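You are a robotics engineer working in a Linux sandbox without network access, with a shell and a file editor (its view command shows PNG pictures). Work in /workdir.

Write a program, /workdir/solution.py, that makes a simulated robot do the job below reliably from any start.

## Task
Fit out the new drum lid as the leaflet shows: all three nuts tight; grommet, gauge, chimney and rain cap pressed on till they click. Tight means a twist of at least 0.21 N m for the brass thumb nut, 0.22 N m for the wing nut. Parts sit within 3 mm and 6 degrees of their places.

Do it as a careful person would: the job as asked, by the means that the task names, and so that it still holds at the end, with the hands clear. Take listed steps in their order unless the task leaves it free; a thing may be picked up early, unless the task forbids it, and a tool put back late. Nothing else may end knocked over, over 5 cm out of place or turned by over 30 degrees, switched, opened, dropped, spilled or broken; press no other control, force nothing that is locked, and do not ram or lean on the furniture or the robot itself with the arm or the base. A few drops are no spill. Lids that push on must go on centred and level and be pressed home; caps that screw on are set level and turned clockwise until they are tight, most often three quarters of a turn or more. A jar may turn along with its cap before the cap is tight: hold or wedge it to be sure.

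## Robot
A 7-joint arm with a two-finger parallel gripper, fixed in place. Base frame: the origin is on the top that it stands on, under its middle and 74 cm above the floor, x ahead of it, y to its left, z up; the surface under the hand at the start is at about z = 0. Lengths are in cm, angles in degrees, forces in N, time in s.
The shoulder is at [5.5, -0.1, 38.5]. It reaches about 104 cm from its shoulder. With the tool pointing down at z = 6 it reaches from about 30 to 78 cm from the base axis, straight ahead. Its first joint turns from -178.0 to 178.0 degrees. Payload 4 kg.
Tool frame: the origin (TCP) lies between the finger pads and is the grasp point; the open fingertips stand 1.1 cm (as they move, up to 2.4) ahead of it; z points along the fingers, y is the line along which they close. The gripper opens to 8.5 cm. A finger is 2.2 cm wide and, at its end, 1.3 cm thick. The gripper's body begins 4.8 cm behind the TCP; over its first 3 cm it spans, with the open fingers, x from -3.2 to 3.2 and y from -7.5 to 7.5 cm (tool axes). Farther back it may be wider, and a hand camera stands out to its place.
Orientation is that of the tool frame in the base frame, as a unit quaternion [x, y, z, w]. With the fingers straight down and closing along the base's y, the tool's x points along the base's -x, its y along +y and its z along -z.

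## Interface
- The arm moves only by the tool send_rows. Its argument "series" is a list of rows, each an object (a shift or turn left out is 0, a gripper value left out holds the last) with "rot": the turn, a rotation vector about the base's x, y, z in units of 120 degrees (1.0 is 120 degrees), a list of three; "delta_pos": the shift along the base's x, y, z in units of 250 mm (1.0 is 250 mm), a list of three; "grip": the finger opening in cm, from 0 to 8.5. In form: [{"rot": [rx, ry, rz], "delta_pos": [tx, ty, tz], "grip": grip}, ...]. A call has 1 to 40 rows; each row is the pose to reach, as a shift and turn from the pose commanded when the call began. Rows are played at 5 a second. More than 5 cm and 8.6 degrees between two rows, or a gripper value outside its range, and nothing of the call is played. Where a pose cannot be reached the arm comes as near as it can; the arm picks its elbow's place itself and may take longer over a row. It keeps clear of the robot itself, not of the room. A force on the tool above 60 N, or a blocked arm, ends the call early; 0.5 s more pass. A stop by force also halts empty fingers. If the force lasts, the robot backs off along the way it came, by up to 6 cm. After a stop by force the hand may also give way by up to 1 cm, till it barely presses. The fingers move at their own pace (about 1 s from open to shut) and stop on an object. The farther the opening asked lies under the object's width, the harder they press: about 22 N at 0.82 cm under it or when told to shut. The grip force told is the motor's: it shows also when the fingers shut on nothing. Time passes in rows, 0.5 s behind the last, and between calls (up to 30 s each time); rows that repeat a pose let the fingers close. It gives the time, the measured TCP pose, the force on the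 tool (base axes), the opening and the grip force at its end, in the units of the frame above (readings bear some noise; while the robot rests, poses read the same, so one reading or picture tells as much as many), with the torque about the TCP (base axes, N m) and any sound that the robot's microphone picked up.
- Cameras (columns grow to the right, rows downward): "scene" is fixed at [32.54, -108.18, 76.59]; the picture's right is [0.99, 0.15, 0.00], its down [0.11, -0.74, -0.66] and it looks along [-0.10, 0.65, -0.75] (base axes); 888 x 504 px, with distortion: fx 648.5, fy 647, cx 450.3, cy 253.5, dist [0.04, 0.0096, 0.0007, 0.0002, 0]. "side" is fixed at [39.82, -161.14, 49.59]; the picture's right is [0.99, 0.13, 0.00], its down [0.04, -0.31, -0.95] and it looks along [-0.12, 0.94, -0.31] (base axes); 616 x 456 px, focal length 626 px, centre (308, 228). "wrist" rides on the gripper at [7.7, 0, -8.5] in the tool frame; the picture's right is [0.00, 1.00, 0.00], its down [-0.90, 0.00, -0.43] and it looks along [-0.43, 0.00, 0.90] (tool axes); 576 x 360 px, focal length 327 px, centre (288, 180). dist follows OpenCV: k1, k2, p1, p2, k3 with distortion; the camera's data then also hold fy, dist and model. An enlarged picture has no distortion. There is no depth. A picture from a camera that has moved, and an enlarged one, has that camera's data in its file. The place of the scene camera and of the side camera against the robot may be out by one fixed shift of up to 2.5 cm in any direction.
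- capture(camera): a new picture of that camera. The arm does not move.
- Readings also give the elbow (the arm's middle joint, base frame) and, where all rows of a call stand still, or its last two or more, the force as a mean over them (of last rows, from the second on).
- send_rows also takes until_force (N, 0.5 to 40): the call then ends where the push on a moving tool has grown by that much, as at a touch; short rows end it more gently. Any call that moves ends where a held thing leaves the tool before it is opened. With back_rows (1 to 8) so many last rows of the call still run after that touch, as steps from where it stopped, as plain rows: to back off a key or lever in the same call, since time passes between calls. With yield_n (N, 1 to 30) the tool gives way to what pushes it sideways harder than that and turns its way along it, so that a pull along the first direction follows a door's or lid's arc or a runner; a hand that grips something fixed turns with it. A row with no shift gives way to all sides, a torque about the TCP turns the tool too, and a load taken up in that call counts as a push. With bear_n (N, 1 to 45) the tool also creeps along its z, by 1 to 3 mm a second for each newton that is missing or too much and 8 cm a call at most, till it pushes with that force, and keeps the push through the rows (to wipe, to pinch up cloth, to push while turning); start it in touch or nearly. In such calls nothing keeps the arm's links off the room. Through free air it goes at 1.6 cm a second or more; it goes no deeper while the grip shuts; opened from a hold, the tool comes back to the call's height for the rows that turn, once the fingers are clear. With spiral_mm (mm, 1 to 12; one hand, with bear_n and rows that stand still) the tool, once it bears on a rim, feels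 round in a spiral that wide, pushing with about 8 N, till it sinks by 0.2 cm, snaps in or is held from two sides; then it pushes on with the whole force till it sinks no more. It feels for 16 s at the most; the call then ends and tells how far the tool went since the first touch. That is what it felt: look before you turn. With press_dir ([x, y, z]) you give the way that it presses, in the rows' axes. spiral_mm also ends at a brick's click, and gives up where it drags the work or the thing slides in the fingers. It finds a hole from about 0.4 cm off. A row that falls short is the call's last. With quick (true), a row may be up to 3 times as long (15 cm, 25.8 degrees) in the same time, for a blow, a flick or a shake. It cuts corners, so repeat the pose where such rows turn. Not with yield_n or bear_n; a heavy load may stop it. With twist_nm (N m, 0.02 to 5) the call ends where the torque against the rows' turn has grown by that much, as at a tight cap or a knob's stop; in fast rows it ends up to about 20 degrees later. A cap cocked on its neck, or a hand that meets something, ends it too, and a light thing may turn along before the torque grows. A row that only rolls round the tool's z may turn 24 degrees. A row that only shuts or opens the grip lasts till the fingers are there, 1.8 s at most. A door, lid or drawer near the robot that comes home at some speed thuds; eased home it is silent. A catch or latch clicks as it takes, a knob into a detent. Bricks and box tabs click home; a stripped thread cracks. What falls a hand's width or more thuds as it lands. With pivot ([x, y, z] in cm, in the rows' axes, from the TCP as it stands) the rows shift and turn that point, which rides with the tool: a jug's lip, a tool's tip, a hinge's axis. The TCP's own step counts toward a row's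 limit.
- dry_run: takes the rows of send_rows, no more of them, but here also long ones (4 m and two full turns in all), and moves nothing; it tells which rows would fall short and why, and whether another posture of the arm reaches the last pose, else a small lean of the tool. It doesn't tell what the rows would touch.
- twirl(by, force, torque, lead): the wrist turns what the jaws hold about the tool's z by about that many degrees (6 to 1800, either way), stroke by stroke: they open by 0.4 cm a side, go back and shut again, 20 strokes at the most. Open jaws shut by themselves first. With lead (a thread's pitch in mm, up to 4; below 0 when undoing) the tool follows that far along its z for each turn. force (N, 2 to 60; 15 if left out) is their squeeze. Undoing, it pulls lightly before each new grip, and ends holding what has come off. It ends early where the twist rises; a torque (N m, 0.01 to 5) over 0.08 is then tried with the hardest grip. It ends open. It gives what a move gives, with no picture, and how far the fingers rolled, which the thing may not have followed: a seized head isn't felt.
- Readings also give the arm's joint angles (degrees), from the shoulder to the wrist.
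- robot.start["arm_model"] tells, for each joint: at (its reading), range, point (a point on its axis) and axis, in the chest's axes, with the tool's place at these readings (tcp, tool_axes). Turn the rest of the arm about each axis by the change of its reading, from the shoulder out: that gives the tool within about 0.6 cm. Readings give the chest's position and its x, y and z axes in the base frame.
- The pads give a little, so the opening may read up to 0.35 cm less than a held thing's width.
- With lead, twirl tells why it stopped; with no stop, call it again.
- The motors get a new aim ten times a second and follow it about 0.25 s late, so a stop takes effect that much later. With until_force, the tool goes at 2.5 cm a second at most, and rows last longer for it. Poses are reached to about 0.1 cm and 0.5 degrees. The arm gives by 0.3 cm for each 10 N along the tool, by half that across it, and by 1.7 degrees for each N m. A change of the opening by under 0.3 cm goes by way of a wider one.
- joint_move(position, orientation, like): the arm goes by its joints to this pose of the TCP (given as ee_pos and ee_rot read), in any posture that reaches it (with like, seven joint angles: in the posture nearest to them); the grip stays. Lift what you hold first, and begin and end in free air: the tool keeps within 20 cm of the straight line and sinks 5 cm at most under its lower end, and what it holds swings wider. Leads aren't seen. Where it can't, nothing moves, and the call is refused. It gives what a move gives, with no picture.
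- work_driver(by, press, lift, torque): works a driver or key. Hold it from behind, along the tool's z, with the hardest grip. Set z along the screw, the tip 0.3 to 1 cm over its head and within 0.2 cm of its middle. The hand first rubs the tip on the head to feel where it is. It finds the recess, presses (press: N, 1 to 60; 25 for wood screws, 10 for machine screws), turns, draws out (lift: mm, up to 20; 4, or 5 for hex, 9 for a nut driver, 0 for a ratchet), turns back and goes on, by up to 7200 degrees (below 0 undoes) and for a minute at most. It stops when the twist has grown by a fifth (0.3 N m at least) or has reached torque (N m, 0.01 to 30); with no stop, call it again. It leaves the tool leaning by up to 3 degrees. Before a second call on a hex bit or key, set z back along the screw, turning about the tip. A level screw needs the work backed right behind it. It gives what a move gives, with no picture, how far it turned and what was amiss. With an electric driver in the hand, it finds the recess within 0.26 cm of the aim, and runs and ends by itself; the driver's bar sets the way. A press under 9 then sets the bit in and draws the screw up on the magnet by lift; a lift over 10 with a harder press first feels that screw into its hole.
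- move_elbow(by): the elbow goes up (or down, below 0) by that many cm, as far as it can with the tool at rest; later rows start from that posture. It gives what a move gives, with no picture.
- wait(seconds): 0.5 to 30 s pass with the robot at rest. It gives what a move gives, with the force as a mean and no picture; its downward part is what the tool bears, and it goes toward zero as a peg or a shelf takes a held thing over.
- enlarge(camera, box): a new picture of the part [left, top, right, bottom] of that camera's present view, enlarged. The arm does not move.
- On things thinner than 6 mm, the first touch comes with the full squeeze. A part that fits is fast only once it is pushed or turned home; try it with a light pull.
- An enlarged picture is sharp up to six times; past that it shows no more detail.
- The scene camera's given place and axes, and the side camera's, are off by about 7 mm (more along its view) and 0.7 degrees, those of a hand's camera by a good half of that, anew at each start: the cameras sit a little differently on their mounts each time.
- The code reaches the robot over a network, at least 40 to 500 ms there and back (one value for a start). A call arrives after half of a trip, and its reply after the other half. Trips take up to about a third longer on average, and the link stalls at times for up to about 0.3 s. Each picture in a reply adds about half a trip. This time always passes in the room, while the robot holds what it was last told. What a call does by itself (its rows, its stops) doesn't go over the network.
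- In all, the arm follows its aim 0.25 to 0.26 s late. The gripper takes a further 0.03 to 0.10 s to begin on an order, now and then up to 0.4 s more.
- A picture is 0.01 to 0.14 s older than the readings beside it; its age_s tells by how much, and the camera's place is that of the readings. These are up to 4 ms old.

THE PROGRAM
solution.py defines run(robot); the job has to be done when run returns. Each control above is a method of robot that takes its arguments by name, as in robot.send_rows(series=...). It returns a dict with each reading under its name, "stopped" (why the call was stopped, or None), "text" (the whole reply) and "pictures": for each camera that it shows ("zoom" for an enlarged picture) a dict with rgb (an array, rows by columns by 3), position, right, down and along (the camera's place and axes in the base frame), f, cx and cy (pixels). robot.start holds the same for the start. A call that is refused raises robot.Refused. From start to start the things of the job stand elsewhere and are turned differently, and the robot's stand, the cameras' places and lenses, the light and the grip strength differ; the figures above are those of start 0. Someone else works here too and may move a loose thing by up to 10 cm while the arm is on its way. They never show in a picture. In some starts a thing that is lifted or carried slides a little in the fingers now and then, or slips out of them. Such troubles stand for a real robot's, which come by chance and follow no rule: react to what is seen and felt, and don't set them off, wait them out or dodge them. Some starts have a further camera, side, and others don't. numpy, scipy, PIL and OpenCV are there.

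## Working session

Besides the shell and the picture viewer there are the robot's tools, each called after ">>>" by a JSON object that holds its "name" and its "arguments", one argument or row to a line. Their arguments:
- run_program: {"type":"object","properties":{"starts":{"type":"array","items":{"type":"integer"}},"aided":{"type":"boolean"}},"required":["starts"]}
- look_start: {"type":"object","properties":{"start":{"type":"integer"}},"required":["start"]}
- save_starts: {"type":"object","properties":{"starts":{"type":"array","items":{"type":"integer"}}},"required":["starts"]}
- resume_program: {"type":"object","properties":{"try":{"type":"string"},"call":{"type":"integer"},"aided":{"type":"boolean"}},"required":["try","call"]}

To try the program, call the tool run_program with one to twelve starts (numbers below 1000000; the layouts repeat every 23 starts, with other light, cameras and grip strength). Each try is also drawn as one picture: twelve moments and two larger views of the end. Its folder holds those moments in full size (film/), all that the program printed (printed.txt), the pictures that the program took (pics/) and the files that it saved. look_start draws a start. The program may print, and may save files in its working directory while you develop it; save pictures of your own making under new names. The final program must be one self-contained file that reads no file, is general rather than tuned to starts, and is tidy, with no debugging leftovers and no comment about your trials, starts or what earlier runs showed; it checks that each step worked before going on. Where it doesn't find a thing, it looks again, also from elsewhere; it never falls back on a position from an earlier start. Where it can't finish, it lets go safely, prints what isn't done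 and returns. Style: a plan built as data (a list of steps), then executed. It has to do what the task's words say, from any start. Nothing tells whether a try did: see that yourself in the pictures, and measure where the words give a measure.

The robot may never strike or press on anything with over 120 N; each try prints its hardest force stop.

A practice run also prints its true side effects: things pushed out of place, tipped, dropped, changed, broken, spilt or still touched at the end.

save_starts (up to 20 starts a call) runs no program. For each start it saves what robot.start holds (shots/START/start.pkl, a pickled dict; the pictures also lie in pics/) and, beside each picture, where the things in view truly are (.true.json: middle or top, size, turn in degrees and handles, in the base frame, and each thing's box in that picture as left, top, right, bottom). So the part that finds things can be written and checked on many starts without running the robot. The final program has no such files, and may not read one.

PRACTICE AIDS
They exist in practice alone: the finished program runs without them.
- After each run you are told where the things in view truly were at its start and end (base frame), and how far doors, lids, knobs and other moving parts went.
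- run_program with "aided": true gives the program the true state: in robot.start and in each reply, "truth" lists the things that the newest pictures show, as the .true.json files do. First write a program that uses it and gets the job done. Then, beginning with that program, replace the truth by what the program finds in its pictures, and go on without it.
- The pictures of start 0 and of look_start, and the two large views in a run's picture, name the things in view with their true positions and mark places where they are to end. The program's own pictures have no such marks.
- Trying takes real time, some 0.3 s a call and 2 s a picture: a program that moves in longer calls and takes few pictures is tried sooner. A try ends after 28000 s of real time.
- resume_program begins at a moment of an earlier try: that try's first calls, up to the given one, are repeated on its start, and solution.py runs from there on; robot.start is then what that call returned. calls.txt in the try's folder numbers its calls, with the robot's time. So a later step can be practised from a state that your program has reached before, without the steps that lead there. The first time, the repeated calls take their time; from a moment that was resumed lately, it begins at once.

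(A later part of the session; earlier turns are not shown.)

```bash
cd /workdir/runs; awk '/===== damper disc/,0' 013_start4/trace.txt | cut -c1-220
```

```text
===== damper disc t 691.6 call 346
    347 send 10 t 695.4 [31.89, -51.32, 14.32] F [0.0, -0.58, -0.14] [0.0, 0.01, 0.02] g 8.51 0.0 [-64, 46, 0, 90, 0, 34, 5]  
    348 picture 48 zoom
    349 send 7 t 697.9 [39.52, -46.8, 14.43] F [0.14, 0.18, -0.27] [0.02, -0.03, -0.01] g 8.51 0.0 [-54, 46, 0, 90, 1, 34, -6]  
    350 picture 49 zoom
polish disc q 0.54 [ 35.96 -49.48   2.09] tilt 0.0 yaw 45.1 | true-est [ 0.14 -0.02  0.16] tilt 0 yaw -45.0 [0.5s]
scan 420 postures [7.0s]
pin_down disc 0.72 [ 36.  -49.5   1.8] t179; 0.54 [ 36.  -49.5   2.7] t0; 0.54 [ 36.  -49.5   2.7] t0; | true-est [0.13 0.01 1.05] tilt 0 yaw -45.0 [4.2s]
polish disc q 0.73 [ 35.95 -49.51   2.5 ] tilt 178.7 yaw -0.9 | true-est [0.13 0.01 1.05] tilt 0 yaw -45.0 [0.2s]
best none [3.1s]
best lean 150 heading 319 w 7.4 hand [-0.43  0.37 -0.83] cost 1.94 pick [69.22 17.14 84.17 31.53] place [ 69.31  51.73  89.16 134.03] target tilt 90 yaw 67 [7.1s]
    351 send 16 t 725.9 [37.13, -50.02, 7.27] F [4.56, -2.28, 16.93] [0.86, -0.65, -0.35] g 8.57 1.2 [-50, 78, -1, 35, 16, 90, 34]  
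    352 picture 50 zoom
refine disc [0.1, 0.1, 0.1] q 0.64 moved [ 0.02 -0.03 -0.09] [0. 0. 0.] [ 35.98 -49.53   2.41] tilt 178.7 yaw -0.9 | true-est [0.01 0.04 1.14] tilt 0 yaw -45.0
refine disc [0.2, 0.2, 0.2] q 0.55 moved [-0.01  0.02 -0.11] [-0.06  0.03  2.69] [ 35.94 -49.49   2.39] tilt 178.7 yaw -3.6 | true-est [ 0.05 -0.01  1.16] tilt 0 yaw -45.0
    353 send 2 t 727.8 [37.03, -49.86, 7.37] F [5.1, -1.9, 17.2] [0.95, -0.61, -0.36] g 8.57 0.1 [-50, 76, -1, 40, 17, 86, 35]  
    354 send 7 until=5.0 t 729.0 [37.1, -49.94, 7.44] F [0.3, -0.7, 2.8] [0.17, -0.1, -0.09] g 8.55 0.0 [-50, 77, -1, 38, 17, 87, 36]  row 2: FORCE by as much as was asked; th
PRINT damper disc: the fingers met something on the way down; trying again
    355 send 17 t 733.5 [39.86, -47.25, 13.23] F [0.05, -0.02, -0.05] [-0.04, 0.0, -0.01] g 8.55 0.1 [-55, 48, 0, 90, 0, 31, -3]  
    356 picture 51 zoom
    357 send 7 t 736.0 [32.16, -51.87, 13.28] F [-0.11, -0.13, -0.05] [0.0, 0.01, 0.02] g 8.55 0.1 [-66, 48, -2, 90, 0, 32, 6]  
    358 picture 52 zoom
polish disc q 0.67 [ 35.95 -49.49   2.44] tilt 178.7 yaw 10.8 | true-est [ 0.04 -0.01  1.11] tilt 0 yaw -45.0 [0.2s]
polish disc q 0.66 [ 35.95 -49.5    2.43] tilt 179.0 yaw 32.4 | true-est [ 0.04 -0.01  1.12] tilt 0 yaw -45.0 [0.2s]
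best none [3.0s]
best lean 150 heading 287 w 7.4 hand [-0.16  0.54 -0.83] cost 2.02 pick [60.51 34.11 55.97 47.84] place [ 69.31  51.73  89.16 134.03] target tilt 90 yaw 99 [6.6s]
    359 send 20 t 752.7 [36.69, -49.27, 5.97] F [0.1, -0.01, -0.02] [0.03, -0.04, 0.03] g 8.55 0.1 [-45, 66, -1, 68, 33, 60, 51]  
    360 picture 53 zoom
refine disc [0.1, 0.1, 0.1] q 0.60 moved [ 0.02 -0.06 -0.01] [0. 0. 0.] [ 35.96 -49.55   2.43] tilt 178.7 yaw 10.8 | true-est [0.02 0.05 1.12] tilt 0 yaw -45.0
refine disc [0.2, 0.2, 0.2] q 0.58 moved [ 0.01 -0.   -0.01] [ 0.09 -0.03 -4.34] [ 35.95 -49.49   2.43] tilt 178.7 yaw 15.2 | true-est [ 0.03 -0.01  1.12] tilt 0 yaw -45.0
    361 send 2 t 754.5 [36.62, -49.27, 6.0] F [-0.2, 0.0, -0.7] [0.01, 0.01, 0.02] g 8.55 0.1 [-45, 67, -1, 66, 31, 62, 49]  
    362 send 6 until=5.0 t 756.4 [36.55, -49.33, 3.68] F [-0.9, -0.2, -1.1] [-0.01, 0.01, -0.02] g 8.55 0.1 [-46, 70, -2, 65, 33, 61, 47]  
    363 send 5 until=2.5 t 758.2 [36.57, -49.35, 3.19] F [0.1, -0.5, -0.2] [-0.01, 0.02, 0.03] g 8.55 0.1 [-46, 70, -2, 65, 33, 61, 47]  
    364 send 2 t 760.2 [36.58, -49.35, 3.23] F [-0.13, -0.03, -0.01] [0.0, 0.01, -0.01] g 7.32 28.0 [-46, 70, -2, 65, 33, 61, 47]  
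    365 send 7 until=12.0 t 762.4 [36.6, -49.31, 5.95] F [-0.4, -0.3, -0.9] [-0.02, 0.03, 0.0] g 7.32 27.7 [-46, 68, -2, 66, 33, 62, 48]  
    366 send 19 t 767.1 [30.75, -56.07, 7.33] F [-0.05, 0.01, -0.62] [-0.03, 0.04, 0.03] g 7.2 24.2 [-102, 94, -52, 38, 0, 81, 115]  
    367 send 5 until=4.0 t 768.8 [30.71, -56.18, 5.79] F [-0.2, 0.3, -0.3] [0.01, 0.02, 0.01] g 7.2 24.9 [-102, 96, -51, 36, 0, 82, 116]  
    368 send 17 until=2.5 t 771.1 [30.82, -56.11, 5.33] F [1.2, 0.3, -0.3] [-0.04, 0.02, 0.02] g 7.2 25.0 [-102, 96, -51, 36, 0, 82, 116]  row 8: FORCE by as much as was asked; th
    369 send 2 t 772.5 [30.82, -56.11, 5.33] F [-0.23, 0.14, -0.03] [0.01, -0.02, 0.0] g 8.53 0.1 [-102, 96, -51, 36, 0, 82, 116]  
    370 send 4 t 774.1 [30.71, -56.16, 7.35] F [-0.5, 0.4, -1.0] [-0.03, -0.02, -0.01] g 8.53 0.1 [-102, 94, -52, 38, -1, 82, 115]  
    371 send 2 t 775.7 [30.72, -56.31, 11.56] F [-0.1, 0.0, 0.1] [0.02, -0.02, 0.0] g 8.53 0.1 [-103, 90, -52, 41, -2, 82, 113]  
    372 send 25 t 781.5 [27.89, -57.12, 16.44] F [-0.12, -0.09, 0.07] [-0.01, 0.02, 0.03] g 8.53 0.1 [-70, 48, 0, 81, -1, 41, 6]  
    373 picture 54 zoom
    374 send 7 t 784.0 [35.87, -53.35, 16.29] F [0.12, 0.22, -0.17] [0.02, 0.03, 0.02] g 8.53 0.0 [-60, 48, 2, 81, -1, 41, -3]  
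    375 picture 55 zoom
polish disc q 0.05 [ 31.42 -55.99   4.71] tilt 92.3 yaw 96.4 | true-est [-4.8  -1.89 -3.28] tilt 168 yaw -89.0 [0.2s]
scan 420 postures [6.5s]
pin_down disc 0.16 [ 30.9 -57.6   4.1] t91; 0.11 [ 29.9 -57.8   7. ] t113; 0.10 [ 30.7 -56.9   4.2] t90; | true-est [-3.67  0.01 -2.75] tilt 168 yaw -89.0 [3.4s]
    376 send 4 t 796.4 [36.42, -54.9, 18.37] F [-0.08, -0.37, 0.68] [-0.02, -0.01, 0.0] g 8.53 0.1 [-60, 48, 1, 76, 0, 46, -4]  
    377 picture 56 wrist
    378 send 6 t 798.7 [28.72, -58.35, 18.32] F [-0.38, -0.08, 0.26] [-0.02, -0.01, 0.02] g 8.53 0.1 [-70, 48, -1, 76, 0, 46, 5]  
    379 picture 57 wrist
scan 420 postures [21.2s]
pin_down disc 0.69 [ 27.2 -57.6   1.3] t168; 0.69 [ 27.2 -57.6   1.3] t168; 0.69 [ 27.2 -57.6   1.3] t168; | true-est [ 0.03 -0.01  0.07] tilt 168 yaw -89.0 [3.7s]
    380 send 6 t 826.1 [31.26, -55.79, 12.94] F [0.14, 0.26, -0.07] [-0.01, 0.0, 0.0] g 8.53 0.2 [-64, 51, 2, 82, -2, 37, -3]  
    381 picture 58 zoom
    382 send 7 t 828.5 [22.91, -58.79, 13.06] F [-0.18, 0.14, 0.08] [-0.02, 0.0, -0.01] g 8.53 0.1 [-74, 51, 0, 82, -2, 37, 6]  
    383 picture 59 zoom
polish disc q 0.64 [ 27.15 -57.42   1.85] tilt 168.3 yaw -38.4 | true-est [ 0.06 -0.05  0.19] tilt 168 yaw -89.0 [0.2s]
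polish disc q 0.63 [ 27.15 -57.42   1.83] tilt 168.0 yaw 49.7 | true-est [ 0.06 -0.05  0.21] tilt 168 yaw -89.0 [0.2s]
best none [2.0s]
best lean 150 heading 303 w 7.4 hand [-0.31  0.48 -0.83] cost 1.53 pick [ 70.13   6.89  81.58 -20.2 ] place [  69.31   51.73   89.16 -134.03] target tilt 90 yaw -98 [2.1s]
    384 send 12 t 838.0 [27.21, -57.8, 5.81] F [0.17, -0.17, 0.17] [0.0, 0.0, 0.0] g 8.53 0.1 [-72, 78, 4, 34, -11, 85, -19]  
    385 picture 60 zoom
refine disc [0.1, 0.1, 0.1] q 0.58 moved [ 0.04 -0.01  0.07] [0. 0. 0.] [ 27.19 -57.43   1.92] tilt 168.3 yaw -38.4 | true-est [ 0.03 -0.04  0.12] tilt 168 yaw -89.0
refine disc [0.2, 0.2, 0.2] q 0.58 moved [ 0.01 -0.02  0.07] [-0.05 -0.5  -2.42] [ 27.16 -57.44   1.91] tilt 168.3 yaw -36.0 | true-est [ 0.05 -0.03  0.12] tilt 168 yaw -89.0
    386 send 2 t 839.8 [27.04, -57.9, 5.77] F [0.1, 0.4, 0.1] [0.04, 0.02, -0.02] g 8.53 0.2 [-73, 78, 4, 34, -12, 84, -21]  
    387 send 6 until=5.0 t 841.8 [27.07, -57.83, 3.29] F [0.5, -0.7, 0.0] [0.0, -0.01, 0.01] g 8.53 0.0 [-73, 80, 4, 34, -12, 83, -20]  
    388 send 6 until=2.5 t 843.7 [27.09, -57.83, 2.88] F [0.3, 0.5, -0.1] [-0.02, 0.02, 0.0] g 8.53 0.0 [-73, 81, 4, 34, -12, 83, -20]  
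    389 send 2 t 845.2 [27.11, -57.84, 2.91] F [0.05, 0.04, 0.04] [0.0, -0.02, 0.0] g 7.3 28.1 [-73, 81, 4, 34, -12, 83, -20]  
    390 send 7 until=12.0 t 847.4 [27.16, -57.82, 5.81] F [-0.3, 0.4, -1.2] [0.01, -0.05, -0.04] g 7.3 27.3 [-73, 78, 4, 35, -12, 84, -21]  
    391 send 24 t 853.0 [33.51, -54.88, 7.21] F [-0.04, 0.2, -0.89] [0.01, 0.0, 0.0] g 7.3 27.2 [-27, 91, 48, 40, 4, 82, -116]  
    392 send 5 until=4.0 t 854.8 [33.43, -54.81, 5.83] F [0.2, 0.0, -1.2] [-0.02, -0.02, -0.02] g 7.3 27.6 [-27, 93, 48, 39, 4, 82, -116]  
    393 send 17 until=2.5 t 857.6 [33.49, -54.8, 5.2] F [0.1, 0.0, -0.1] [-0.01, -0.01, 0.03] g 7.3 26.7 [-28, 93, 48, 38, 4, 82, -117]  row 10: FORCE by as much as was asked; t
    394 send 2 t 858.9 [33.49, -54.8, 5.19] F [0.05, 0.0, 0.2] [0.03, 0.04, 0.03] g 8.52 0.1 [-28, 93, 48, 38, 4, 82, -117]  
    395 send 4 t 860.4 [33.49, -54.8, 7.25] F [0.3, 1.1, 0.1] [-0.01, 0.01, 0.02] g 8.52 0.1 [-27, 91, 48, 40, 4, 81, -116]  
    396 send 2 t 861.9 [33.45, -54.78, 11.48] F [0.2, 0.6, -0.1] [-0.03, 0.02, 0.01] g 8.52 0.1 [-26, 86, 49, 44, 5, 81, -113]  
    397 send 25 t 867.6 [35.95, -53.34, 16.18] F [0.4, -0.1, 0.2] [-0.02, 0.0, -0.02] g 8.52 0.0 [-62, 48, -2, 81, 4, 41, -7]  
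    398 picture 61 zoom
    399 send 7 t 870.1 [28.03, -57.09, 16.38] F [-0.07, -0.02, 0.19] [0.03, -0.02, 0.0] g 8.52 0.0 [-72, 48, -4, 81, 4, 41, 2]  
    400 picture 62 zoom
polish disc q 0.45 [ 32.84 -55.4    4.4 ] tilt 89.9 yaw -89.6 | true-est [ 0.05 -0.02  0.2 ] tilt 90 yaw -65.0 [0.1s]
scan 420 postures [5.8s]
pin_down disc 0.43 [ 32.3 -55.7   4.4] t90; 0.21 [ 32.7 -55.4   4.7] t90; 0.20 [ 32.1 -55.4   3.2] t112; | true-est [ 0.04 -0.02  0.19] tilt 90 yaw -65.0 [2.9s]
polish disc q 0.58 [ 32.86 -55.42   4.44] tilt 90.1 yaw 8.9 | true-est [ 0.03 -0.    0.16] tilt 90 yaw -65.0 [0.2s]
best none [0.9s]
best lean 46 heading 196 w 7.4 hand [0.78 0.23 0.94] cost 2.94 pick [ 65.69  43.3   72.94 -48.2 ] place [ 68.48   6.72  63.05 -96.16] target tilt 40 yaw 11 [8.0s]
    401 send 24 t 895.5 [32.02, -55.76, 11.17] F [0.22, -0.29, -0.27] [0.0, -0.04, 0.02] g 8.52 0.1 [-87, 72, -7, 55, -36, 74, -54]  
    402 picture 63 zoom
refine disc [0.1, 0.1, 0.1] q 0.50 moved [ 0.09 -0.03  0.01] [0. 0. 0.] [ 32.94 -55.45   4.45] tilt 90.1 yaw 8.9 | true-est [-0.06  0.03  0.15] tilt 90 yaw -65.0
refine disc [0.2, 0.2, 0.2] q 0.54 moved [ 0.01 -0.04  0.07] [-0.89 -0.42 -0.  ] [ 32.87 -55.46   4.51] tilt 90.1 yaw 9.9 | true-est [0.02 0.04 0.09] tilt 90 yaw -65.0
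    403 send 2 t 897.3 [32.02, -55.87, 11.21] F [0.5, -0.4, -0.4] [-0.01, 0.02, 0.01] g 8.52 0.1 [-88, 72, -8, 55, -36, 73, -53]  
    404 send 12 until=5.0 t 900.4 [31.97, -55.94, 5.82] F [-0.1, -1.0, 0.9] [0.02, 0.0, 0.05] g 8.52 0.2 [-87, 77, -7, 53, -36, 71, -51]  
    405 send 6 until=2.5 t 902.4 [32.02, -55.83, 5.23] F [-0.4, -0.1, 0.1] [0.0, -0.01, -0.02] g 8.52 0.0 [-87, 78, -7, 53, -36, 71, -51]  
    406 send 2 t 903.9 [32.0, -55.83, 5.28] F [0.23, -0.07, 0.25] [-0.01, 0.01, -0.02] g 7.13 27.6 [-87, 78, -7, 53, -36, 70, -51]  
    407 send 6 until=12.0 t 905.9 [31.99, -55.8, 7.44] F [-0.1, -0.4, -0.2] [-0.06, 0.03, 0.0] g 7.13 27.4 [-87, 75, -7, 54, -36, 71, -51]  
    408 send 12 t 909.1 [38.18, -60.93, 6.51] F [0.18, -0.19, -0.89] [-0.01, 0.02, 0.01] g 7.13 27.7 [-53, 74, 21, 42, -15, 66, -87]  
    409 send 5 until=4.0 t 910.8 [38.08, -60.89, 5.16] F [-1.0, -0.4, -1.6] [-0.01, -0.04, -0.02] g 7.13 28.1 [-54, 75, 21, 42, -16, 65, -86]  
    410 send 17 until=2.5 t 913.2 [38.11, -60.9, 4.52] F [0.7, -0.7, -0.6] [0.02, 0.01, 0.03] g 7.13 27.4 [-54, 76, 21, 42, -16, 65, -87]  row 8: FORCE by as much as was asked; th
    411 send 2 t 914.7 [38.15, -60.9, 4.5] F [0.06, 0.05, 0.13] [0.0, 0.01, -0.01] g 8.5 0.0 [-53, 76, 21, 41, -15, 66, -87]  
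    412 send 4 t 916.3 [38.15, -60.93, 6.47] F [-0.2, -0.2, 0.7] [0.01, 0.0, -0.01] g 8.5 0.1 [-53, 74, 21, 41, -15, 67, -87]  
    413 send 1 t 917.8 [38.12, -60.9, 8.88] F [-0.1, -0.6, -0.4] [0.03, -0.04, 0.0] g 8.5 0.0 [-53, 72, 21, 41, -15, 69, -87]  
    414 send 18 t 922.1 [41.51, -58.83, 15.49] F [0.0, -0.04, 0.13] [-0.01, -0.01, -0.04] g 8.5 0.0 [-59, 58, 0, 60, 1, 52, -4]  
    415 picture 64 zoom
    416 send 7 t 924.6 [33.76, -62.91, 15.45] F [-0.41, -0.13, 0.0] [-0.01, 0.03, 0.0] g 8.5 0.0 [-67, 58, -1, 60, 0, 52, 4]  
    417 picture 65 zoom
polish disc q 0.17 [ 38.19 -60.9    3.  ] tilt 39.1 yaw 12.4 | true-est [ 0.68  0.49 -1.8 ] tilt 0 yaw 12.0 [0.3s]
scan 420 postures [6.3s]
pin_down disc 0.77 [ 38.4 -60.6   0.5] t180; 0.69 [ 38.4 -60.6   1.4] t0; 0.65 [ 38.4 -60.6   1.4] t0; | true-est [0.09 0.02 1.18] tilt 0 yaw 12.0 [4.1s]
polish disc q 0.76 [ 38.41 -60.62   1.17] tilt 179.5 yaw 38.7 | true-est [0.09 0.02 1.18] tilt 0 yaw 12.0 [0.2s]
best none [2.2s]
best none [2.1s]
PRINT Stopped: the part lies where the hand cannot take it. Not done: damper disc, washer, wing nut, grommet, gauge, chimney, rain cap.
    418 send 4 t 943.3 [33.76, -62.83, 21.64] F [0.1, 0.1, 0.2] [0.0, 0.0, 0.01] g 8.5 0.0 [-67, 54, -1, 57, 0, 59, 4]  
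PRINT end t 943.3 calls 418 cpu 214
```

View /workdir/runs/013_start3/film.png

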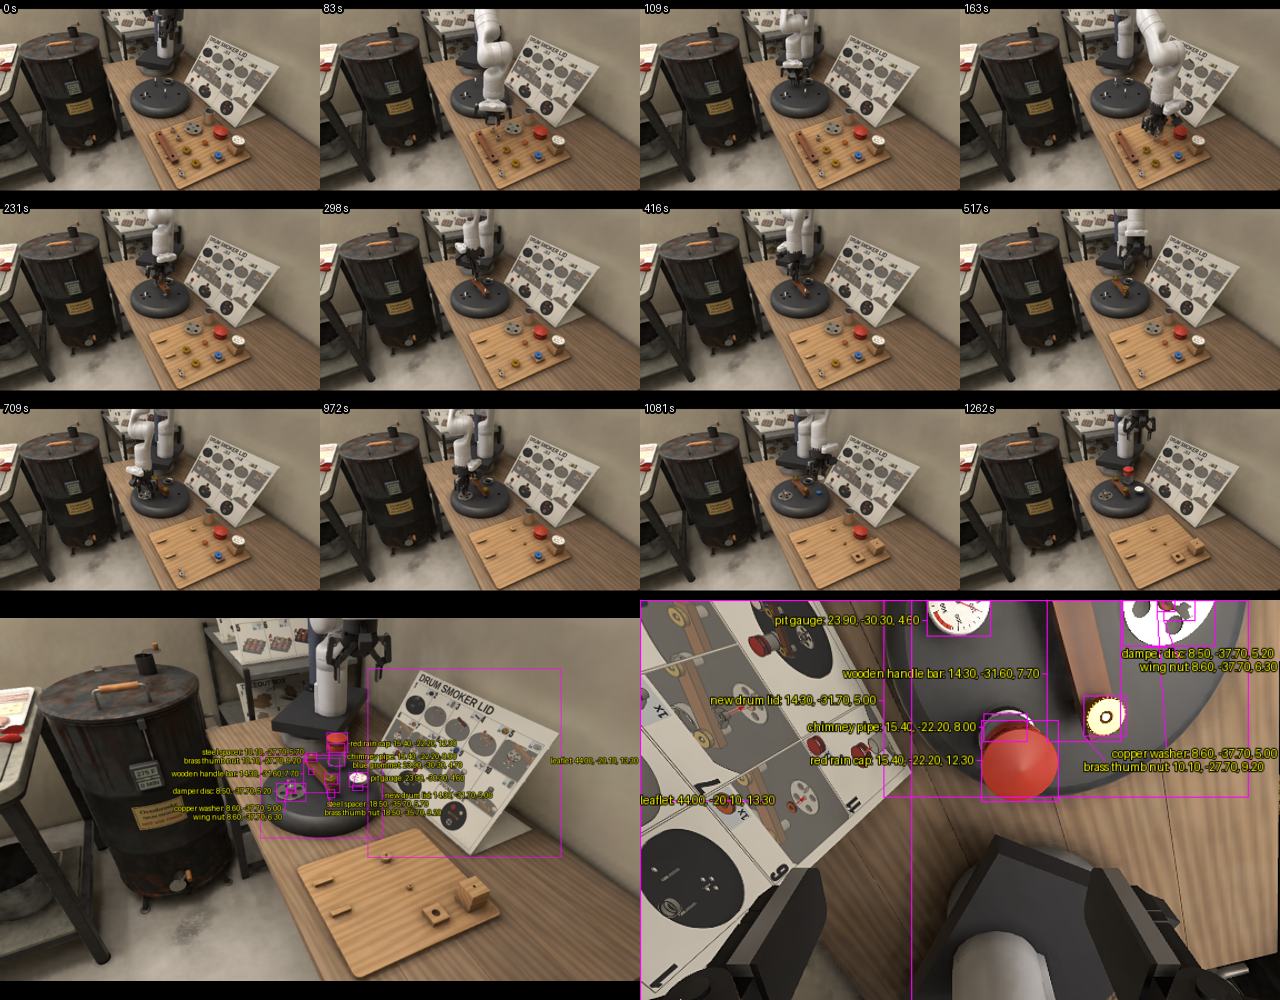

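```bash
cd /workdir/dev; wc -l p*.py; cat build.sh; cat p1_geometry.py p2_shapes.py
```

```text
  129 p1_geometry.py
  196 p2_shapes.py
  287 p3_vision.py
  205 p4_arm.py
  273 p5_job.py
  251 p6_plan.py
 1341 total
#!/bin/bash
# usage: build.sh final | build.sh dev "extra python"
cd /workdir/dev
cat p1_geometry.py p2_shapes.py p3_vision.py p4_arm.py p5_job.py p6_plan.py > ../solution.py
if [ "$1" = dev ]; then cat devtail.py >> ../solution.py; printf '_SKIP = []\n%s\n' "$2" >> ../solution.py; fi
python3 -c "import ast;ast.parse(open('../solution.py').read())"; wc -l ../solution.py
"""Fit out a drum lid: find each part with the hand camera, carry it to its place and fasten it.

Lengths are in cm, angles in degrees, forces in N and torques in N m.
"""
from dataclasses import dataclass
from functools import lru_cache

import cv2
import numpy as np
from scipy import ndimage
from scipy.spatial.transform import Rotation

UP = np.array([0.0, 0.0, 1.0])


class Trouble(Exception):
    """An attempt did not work out."""


class Impasse(Exception):
    """A step cannot be done."""


# ------------------------------------------------------------------ geometry

def length(v):
    return np.linalg.norm(v, axis=-1)


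def unit(v):
    return v / np.maximum(length(v), 1e-9)[..., None]


def turn(rotvec):
    return Rotation.from_rotvec(rotvec, degrees=True).as_matrix()


def spin(angle):
    return turn(UP * angle)


def pitch(angle):
    return turn([0.0, angle, 0.0])


def rotvec_of(matrix):
    return Rotation.from_matrix(matrix).as_rotvec(degrees=True)


def angle_between(a, b):
    return float(np.degrees(np.arccos(np.clip(unit(a) @ unit(b), -1, 1))))


def swing(a, b):
    """The shortest turn that takes direction a to direction b, as a rotation vector."""
    return unit(np.cross(a, b)) * angle_between(a, b)


def wrap(angle, period=360.0):
    return (angle + period / 2) % period - period / 2


def bearing(v):
    return float(np.degrees(np.arctan2(v[1], v[0])))


def at_height(p, z):
    return np.array([p[0], p[1], z], float)


def tool_axes(yaw, lean=0.0):
    """Fingers down, camera towards yaw; a positive lean swings the fingers towards yaw."""
    return spin(yaw) @ pitch(-lean) @ np.diag([1.0, -1.0, -1.0])


def fingertip(opening):
    """How far the fingertips stand ahead of the TCP at this opening."""
    return np.sqrt(5.7 ** 2 - (opening / 2 - 0.6) ** 2) - 3.3


class Pose:
    """A place and a set of axes. Calling it takes points from its frame to the parent frame."""

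    def __init__(self, place=(0, 0, 0), axes=np.eye(3)):
        self.place, self.axes = np.array(place, float), np.array(axes, float)

    def __call__(self, points):
        return np.asarray(points, float) @ self.axes.T + self.place

    def __matmul__(self, other):
        return Pose(self(other.place), self.axes @ other.axes)

    def local(self, points):
        return (np.asarray(points, float) - self.place) @ self.axes

    def inverse(self):
        return Pose(-self.place @ self.axes, self.axes.T)

    def shifted(self, by):
        return Pose(self.place + by, self.axes)

    def raised(self, by):
        return self.shifted(UP * by)

    def turned(self, rotvec, pivot):
        rotation = turn(rotvec)
        return Pose(pivot + rotation @ (self.place - pivot), rotation @ self.axes)

    def levelled(self, pivot):
        return self.turned(swing(self.axes[:, 2], UP), pivot)

    def blended(self, other, share):
        return Pose(self.place + share * (other.place - self.place),
                    turn(share * rotvec_of(other.axes @ self.axes.T)) @ self.axes)

    def towards(self, goal, step):
        """Poses on the straight way to the goal, no more than step cm and 8 degrees apart."""
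        count = int(max(length(goal.place - self.place) / step, length(rotvec_of(goal.axes @ self.axes.T)) / 8)) + 1
        return [self.blended(goal, k / count) for k in range(1, count + 1)]

    @property
    def tilt(self):
        return angle_between(self.axes[:, 2], UP)

    @property
    def yaw(self):
        return bearing(self.levelled(self.place).axes[:, 0])


# ------------------------------------------------------------------ shapes

def line(a, b, step):
    """Points along a straight edge, each followed by the edge's direction."""
    a, b = np.array(a, float), np.array(b, float)
    count = max(1, int(round(length(b - a) / step)))
    points = a + (b - a) * ((np.arange(count) + 0.5) / count)[:, None]
    return np.hstack([points, np.tile(unit(b - a), (count, 1))])


def ring(radius, z, at=(0, 0), step=0.15, arc=(0, 360)):
    """Points along a level circle, each followed by the circle's direction."""
    first, last = np.radians(arc)
    count = max(6, int((last - first) * radius / step))
    angle = first + (last - first) * (np.arange(count) + 0.5) / count
    c, s, zero = np.cos(angle), np.sin(angle), np.zeros(count)
    return np.stack([at[0] + radius * c, at[1] + radius * s, zero + z, -s, c, zero], axis=1)


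class Solid:
    """A section (u, z), either turned about an upright axis or drawn out to a thickness."""
    CELL = 0.025

    def __init__(self, section, at=(0, 0), thickness=None, angle=0.0):
        self.section, self.thickness = np.array(section, float), thickness
        self.frame = Pose([*at, 0], spin(angle))
        self.sides = list(zip(self.section, np.roll(self.section, -1, axis=0)))
        self.corner = self.section.min(axis=0) - 4 * self.CELL
        cells = np.round((self.section - self.corner) / self.CELL).astype(np.int32)
        filled = cv2.fillPoly(np.zeros(cells.max(axis=0)[::-1] + 5, np.uint8), [cells], 1)
        self.core = cv2.erode(filled, np.ones((5, 5), np.uint8)) > 0

    def contains(self, points):
        x, y, z = np.moveaxis(self.frame.local(points), -1, 0)
        u = np.hypot(x, y) if self.thickness is None else x
        row, column = (np.clip((v - low) / self.CELL + 0.5, 0, size - 1).astype(int)
                       for v, low, size in zip((z, u), self.corner[::-1], self.core.shape))
        inside = self.core[row, column]
        return inside if self.thickness is None else inside & (abs(y) < self.thickness / 2 - 0.04)

    def skin(self, step):
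        """Points all over the surface."""
        outline = np.vstack([line([a[0], 0, a[1]], [b[0], 0, b[1]], step)[:, :3] for a, b in self.sides])
        outline = np.vstack([outline, np.insert(self.section, 1, 0, axis=1)])
        if self.thickness is None:
            return self.frame(np.vstack([ring(u, z, step=step)[:, :3] for u, _, z in outline]))
        across = np.linspace(-0.5, 0.5, int(self.thickness / step) + 2) * self.thickness
        return self.frame(np.vstack([outline + [0, y, 0] for y in across]))

    def creases(self, step):
        """The sharp edges."""
        if self.thickness is None:
            return [ring(u, z, self.frame.place, step) for u, z in self.section if u > 0]
        half = self.thickness / 2
        ends = [([a[0], y, a[1]], [b[0], y, b[1]]) for a, b in self.sides for y in (-half, half)]
        ends += [([u, -half, z], [u, half, z]) for u, z in self.section]
        return [line(*self.frame(pair), step) for pair in ends]

    def limbs(self, eye, step):
        """The lines along which a turned wall curves out of sight."""
        if self.thickness is not None:
            return []
        eye, found = self.frame.local(eye), []
        for (r0, z0), (r1, z1) in self.sides:
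            if z1 - z0 > 0.25:
                cosine = (r0 + (r1 - r0) / (z1 - z0) * (eye[2] - z0)) / (length(eye[:2]) + 1e-9)
                for sign in (-1, 1) if abs(cosine) < 0.95 else ():
                    angle = np.arctan2(eye[1], eye[0]) + sign * np.arccos(cosine)
                    c, s = np.cos(angle), np.sin(angle)
                    found.append(line(*self.frame([[r0 * c, r0 * s, z0], [r1 * c, r1 * s, z1]]), step))
        return found


class Shape:
    """What a thing looks like: solids, further marks on them, a colour and its symmetry."""

    def __init__(self, colour, solids, marks=(), smooth=(), step=0.15, period=0, reversible=False):
        self.colour, self.step, self.period, self.reversible = colour, step, period, reversible
        self.sharp, self.solids = list(solids), [*solids, *smooth]
        self.edges = np.vstack([*marks, *(edge for solid in solids for edge in solid.creases(step))])
        self.skin = np.vstack([solid.skin(0.2) for solid in self.solids])
        self.low, self.high = self.skin.min(axis=0), self.skin.max(axis=0)
        self.middle, self.size = (self.low + self.high) / 2, float(max(self.high - self.low))
        self.specks = self.skin[np.random.default_rng(0).integers(len(self.skin), size=200)]

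    def hides(self, points, eye):
        """Which of the points lie behind this shape as seen from the eye."""
        towards = unit(eye - points) + 1e-9
        crossings = np.stack([(self.low - points) / towards, (self.high - points) / towards])
        enter = np.maximum(crossings.min(axis=0).max(axis=1), 0.0)
        leave = crossings.max(axis=0).min(axis=1)
        hidden, near = np.zeros(len(points), bool), leave > enter + 0.05
        steps = enter[near, None] + (leave - enter)[near, None] * np.linspace(0, 1, 40)
        trail = points[near, None] + steps[..., None] * towards[near, None]
        for solid in self.solids if near.any() else ():
            hidden[near] |= solid.contains(trail).any(axis=1)
        return hidden

    def outline(self, eye):
        return np.vstack([self.edges, *(limb for solid in self.sharp for limb in solid.limbs(eye, self.step))])


def tube(inner, outer, low, high, at=(0, 0)):
    return Solid([(inner, low), (outer, low), (outer, high), (inner, high)], at)


def bush(bore, radius, height, lead_in, bevel):
    """A ring standing on z = 0, with its bore's and its outer edges broken."""
    return Solid([(bore, lead_in), (bore + lead_in, 0), (radius - bevel, 0), (radius, bevel), (radius, height - bevel),
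                  (radius - bevel, height), (bore + lead_in, height), (bore, height - lead_in)])


def block(width, depth, height):
    return Solid([(-width / 2, 0), (width / 2, 0), (width / 2, height), (-width / 2, height)], thickness=depth)


def around(radius, angles, at=(0, 0)):
    return [(at[0] + radius * np.cos(a), at[1] + radius * np.sin(a)) for a in np.radians(angles)]


LID_TOP = 4.5
LONG_STUDS, SHORT_STUD = [(-5.8, 0.0), (5.8, 0.0)], (0.0, -8.3)
GAUGE_HOLE, COLLAR = (6.0, 7.6), (-5.8, 7.6)
DRUM_HEAD = Solid([(0, 0), (16, 0), (15.64, 2.68), (14.3, LID_TOP), (0, LID_TOP)])
LEAFLET_CORNERS = [(-21, -9.6, 0), (21, -9.6, 0), (21, 3.8, 26.5), (-21, 3.8, 26.5)]
WING = [(0.6, 0.3), (1.1, 0.45), (1.9, 1.55), (1.68, 2.2), (1.1, 2.2), (0.6, 1.2)]

LID = Shape("black", [], period=360,
            marks=[ring(15.64, 2.68, step=1.0),
                   *(ring(radius, 5.93, COLLAR, step=0.3) for radius in (2.25, 2.65)),
                   *(ring(0.7, LID_TOP, at) for at in [GAUGE_HOLE, *around(2.3, [45, 135, 225, 315], SHORT_STUD)]),
                   *(ring(0.3, 9.9, at, step=0.1) for at in LONG_STUDS), ring(0.22, 6.9, SHORT_STUD, step=0.1)],
            smooth=[DRUM_HEAD, tube(2.25, 2.65, LID_TOP, 5.93, COLLAR), tube(0, 0.3, LID_TOP, 6.9, SHORT_STUD),
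                    *(tube(0, 0.4, LID_TOP, 9.9, at) for at in LONG_STUDS)])
LID_BLANK = Shape("black", [DRUM_HEAD], step=1.0)
LEAFLET = Shape("print", [], period=360,
                marks=[line(a, b, 1.0) for a, b in zip(LEAFLET_CORNERS, np.roll(LEAFLET_CORNERS, 1, axis=0))],
                smooth=[Solid([(-9.6, 0), (9.6, 0), (3.8, 26.5)], thickness=42, angle=90)])
BOARD = Shape("wood", [block(27, 31, 1.0)], step=0.6, period=180)
SPACER = Shape("steel", [bush(0.45, 0.9, 2.4, 0.1, 0.06)], reversible=True)
BAR = Shape("brown", [block(15.6, 2.6, 1.6)], [ring(0.52, z, at) for at in LONG_STUDS for z in (0, 1.6)],
            step=0.3, period=180, reversible=True)
THUMB_NUT = Shape("brass", [Solid([(0.41, 0.09), (0.5, 0), (0.9, 0), (0.9, 0.5), (1.42, 0.5), (1.42, 1.42),
                                   (1.34, 1.5), (0.5, 1.5), (0.41, 1.41)])])
DISC = Shape("steel", [tube(0.36, 3.7, 0, 0.3),
                       Solid([(2.2, 0.3), (3.5, 0.3), (3.5, 1.3), (2.2, 1.3)], thickness=0.3, angle=-45)],
             [ring(0.75, 0.3, at) for at in around(2.3, [0, 90, 180, 270])], step=0.2, period=360)
WASHER = Shape("copper", [bush(0.35, 1.1, 0.4, 0.06, 0.05)], reversible=True)
WING_NUT = Shape("steel", [bush(0.31, 0.73, 1.2, 0.06, 0.04),
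                           *(Solid(WING, thickness=0.37, angle=angle) for angle in (0, 180))], period=180)
GROMMET = Shape("blue", [Solid([(0.22, 0), (0.5, 0), (0.67, 0.35), (0.67, 0.8), (1.3, 0.8), (1.3, 1.96), (1.26, 2.0),
                                (0.37, 2.0), (0.22, 1.85)])])
GAUGE = Shape("steel", [Solid([(0, 0), (0.18, 0.5), (0.18, 4.2), (0.45, 4.2), (0.45, 4.9), (2.3, 4.9), (2.3, 6.02),
                               (2.15, 6.1), (0, 6.1)])],
              [*(ring(radius, 6.1, step=0.1, arc=(90, 140)) for radius in (1.72, 1.98)),
               *(line((-0.15 + side, -0.15 - side, 6.1), (-1.05 + side, -1.05 - side, 6.1), 0.1) for side in (-0.03, 0.03))],
              step=0.2, period=360)
CHIMNEY = Shape("steel", [bush(1.9, 2.2, 7.0, 0.05, 0.07)], step=0.3, reversible=True)
RAIN_CAP = Shape("red", [tube(2.25, 2.65, 0, 1.6), Solid([(0, 2.8), (2.8, 2.8), (2.8, 3.0), (0, 4.0)])], step=0.2)


class Body:
    """A thing in the room, together with whatever has been fitted to it."""

    def __init__(self, shape, pose=None):
        self.shape, self.pose, self.fitted = shape, pose, []

    def at(self, pose):
        twin = Body(self.shape, pose)
        twin.fitted = self.fitted
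        return twin

    def pieces(self):
        return [(self.shape, self.pose), *((part.shape, self.pose @ part.pose) for part in self.fitted)]

    @property
    def middle(self):
        return self.pose(self.shape.middle)

    def skin(self):
        return np.vstack([pose(shape.skin) for shape, pose in self.pieces()])

    def outline(self, eye, others=()):
        """The edge points that can be seen from the eye, and the edges' directions there."""
        edges = [(shape.outline(pose.local(eye)), pose) for shape, pose in self.pieces()]
        points = np.vstack([pose(edge[:, :3]) for edge, pose in edges])
        directions = np.vstack([edge[:, 3:] @ pose.axes.T for edge, pose in edges])
        sight = unit(self.middle - eye)
        for body in (self, *others):
            for shape, pose in body.pieces():
                if length(np.cross(pose(shape.middle) - eye, sight)) < 0.8 * (shape.size + self.shape.size):
                    seen = ~shape.hides(pose.local(points), pose.local(eye))
                    points, directions = points[seen], directions[seen]
        return points, directions
```

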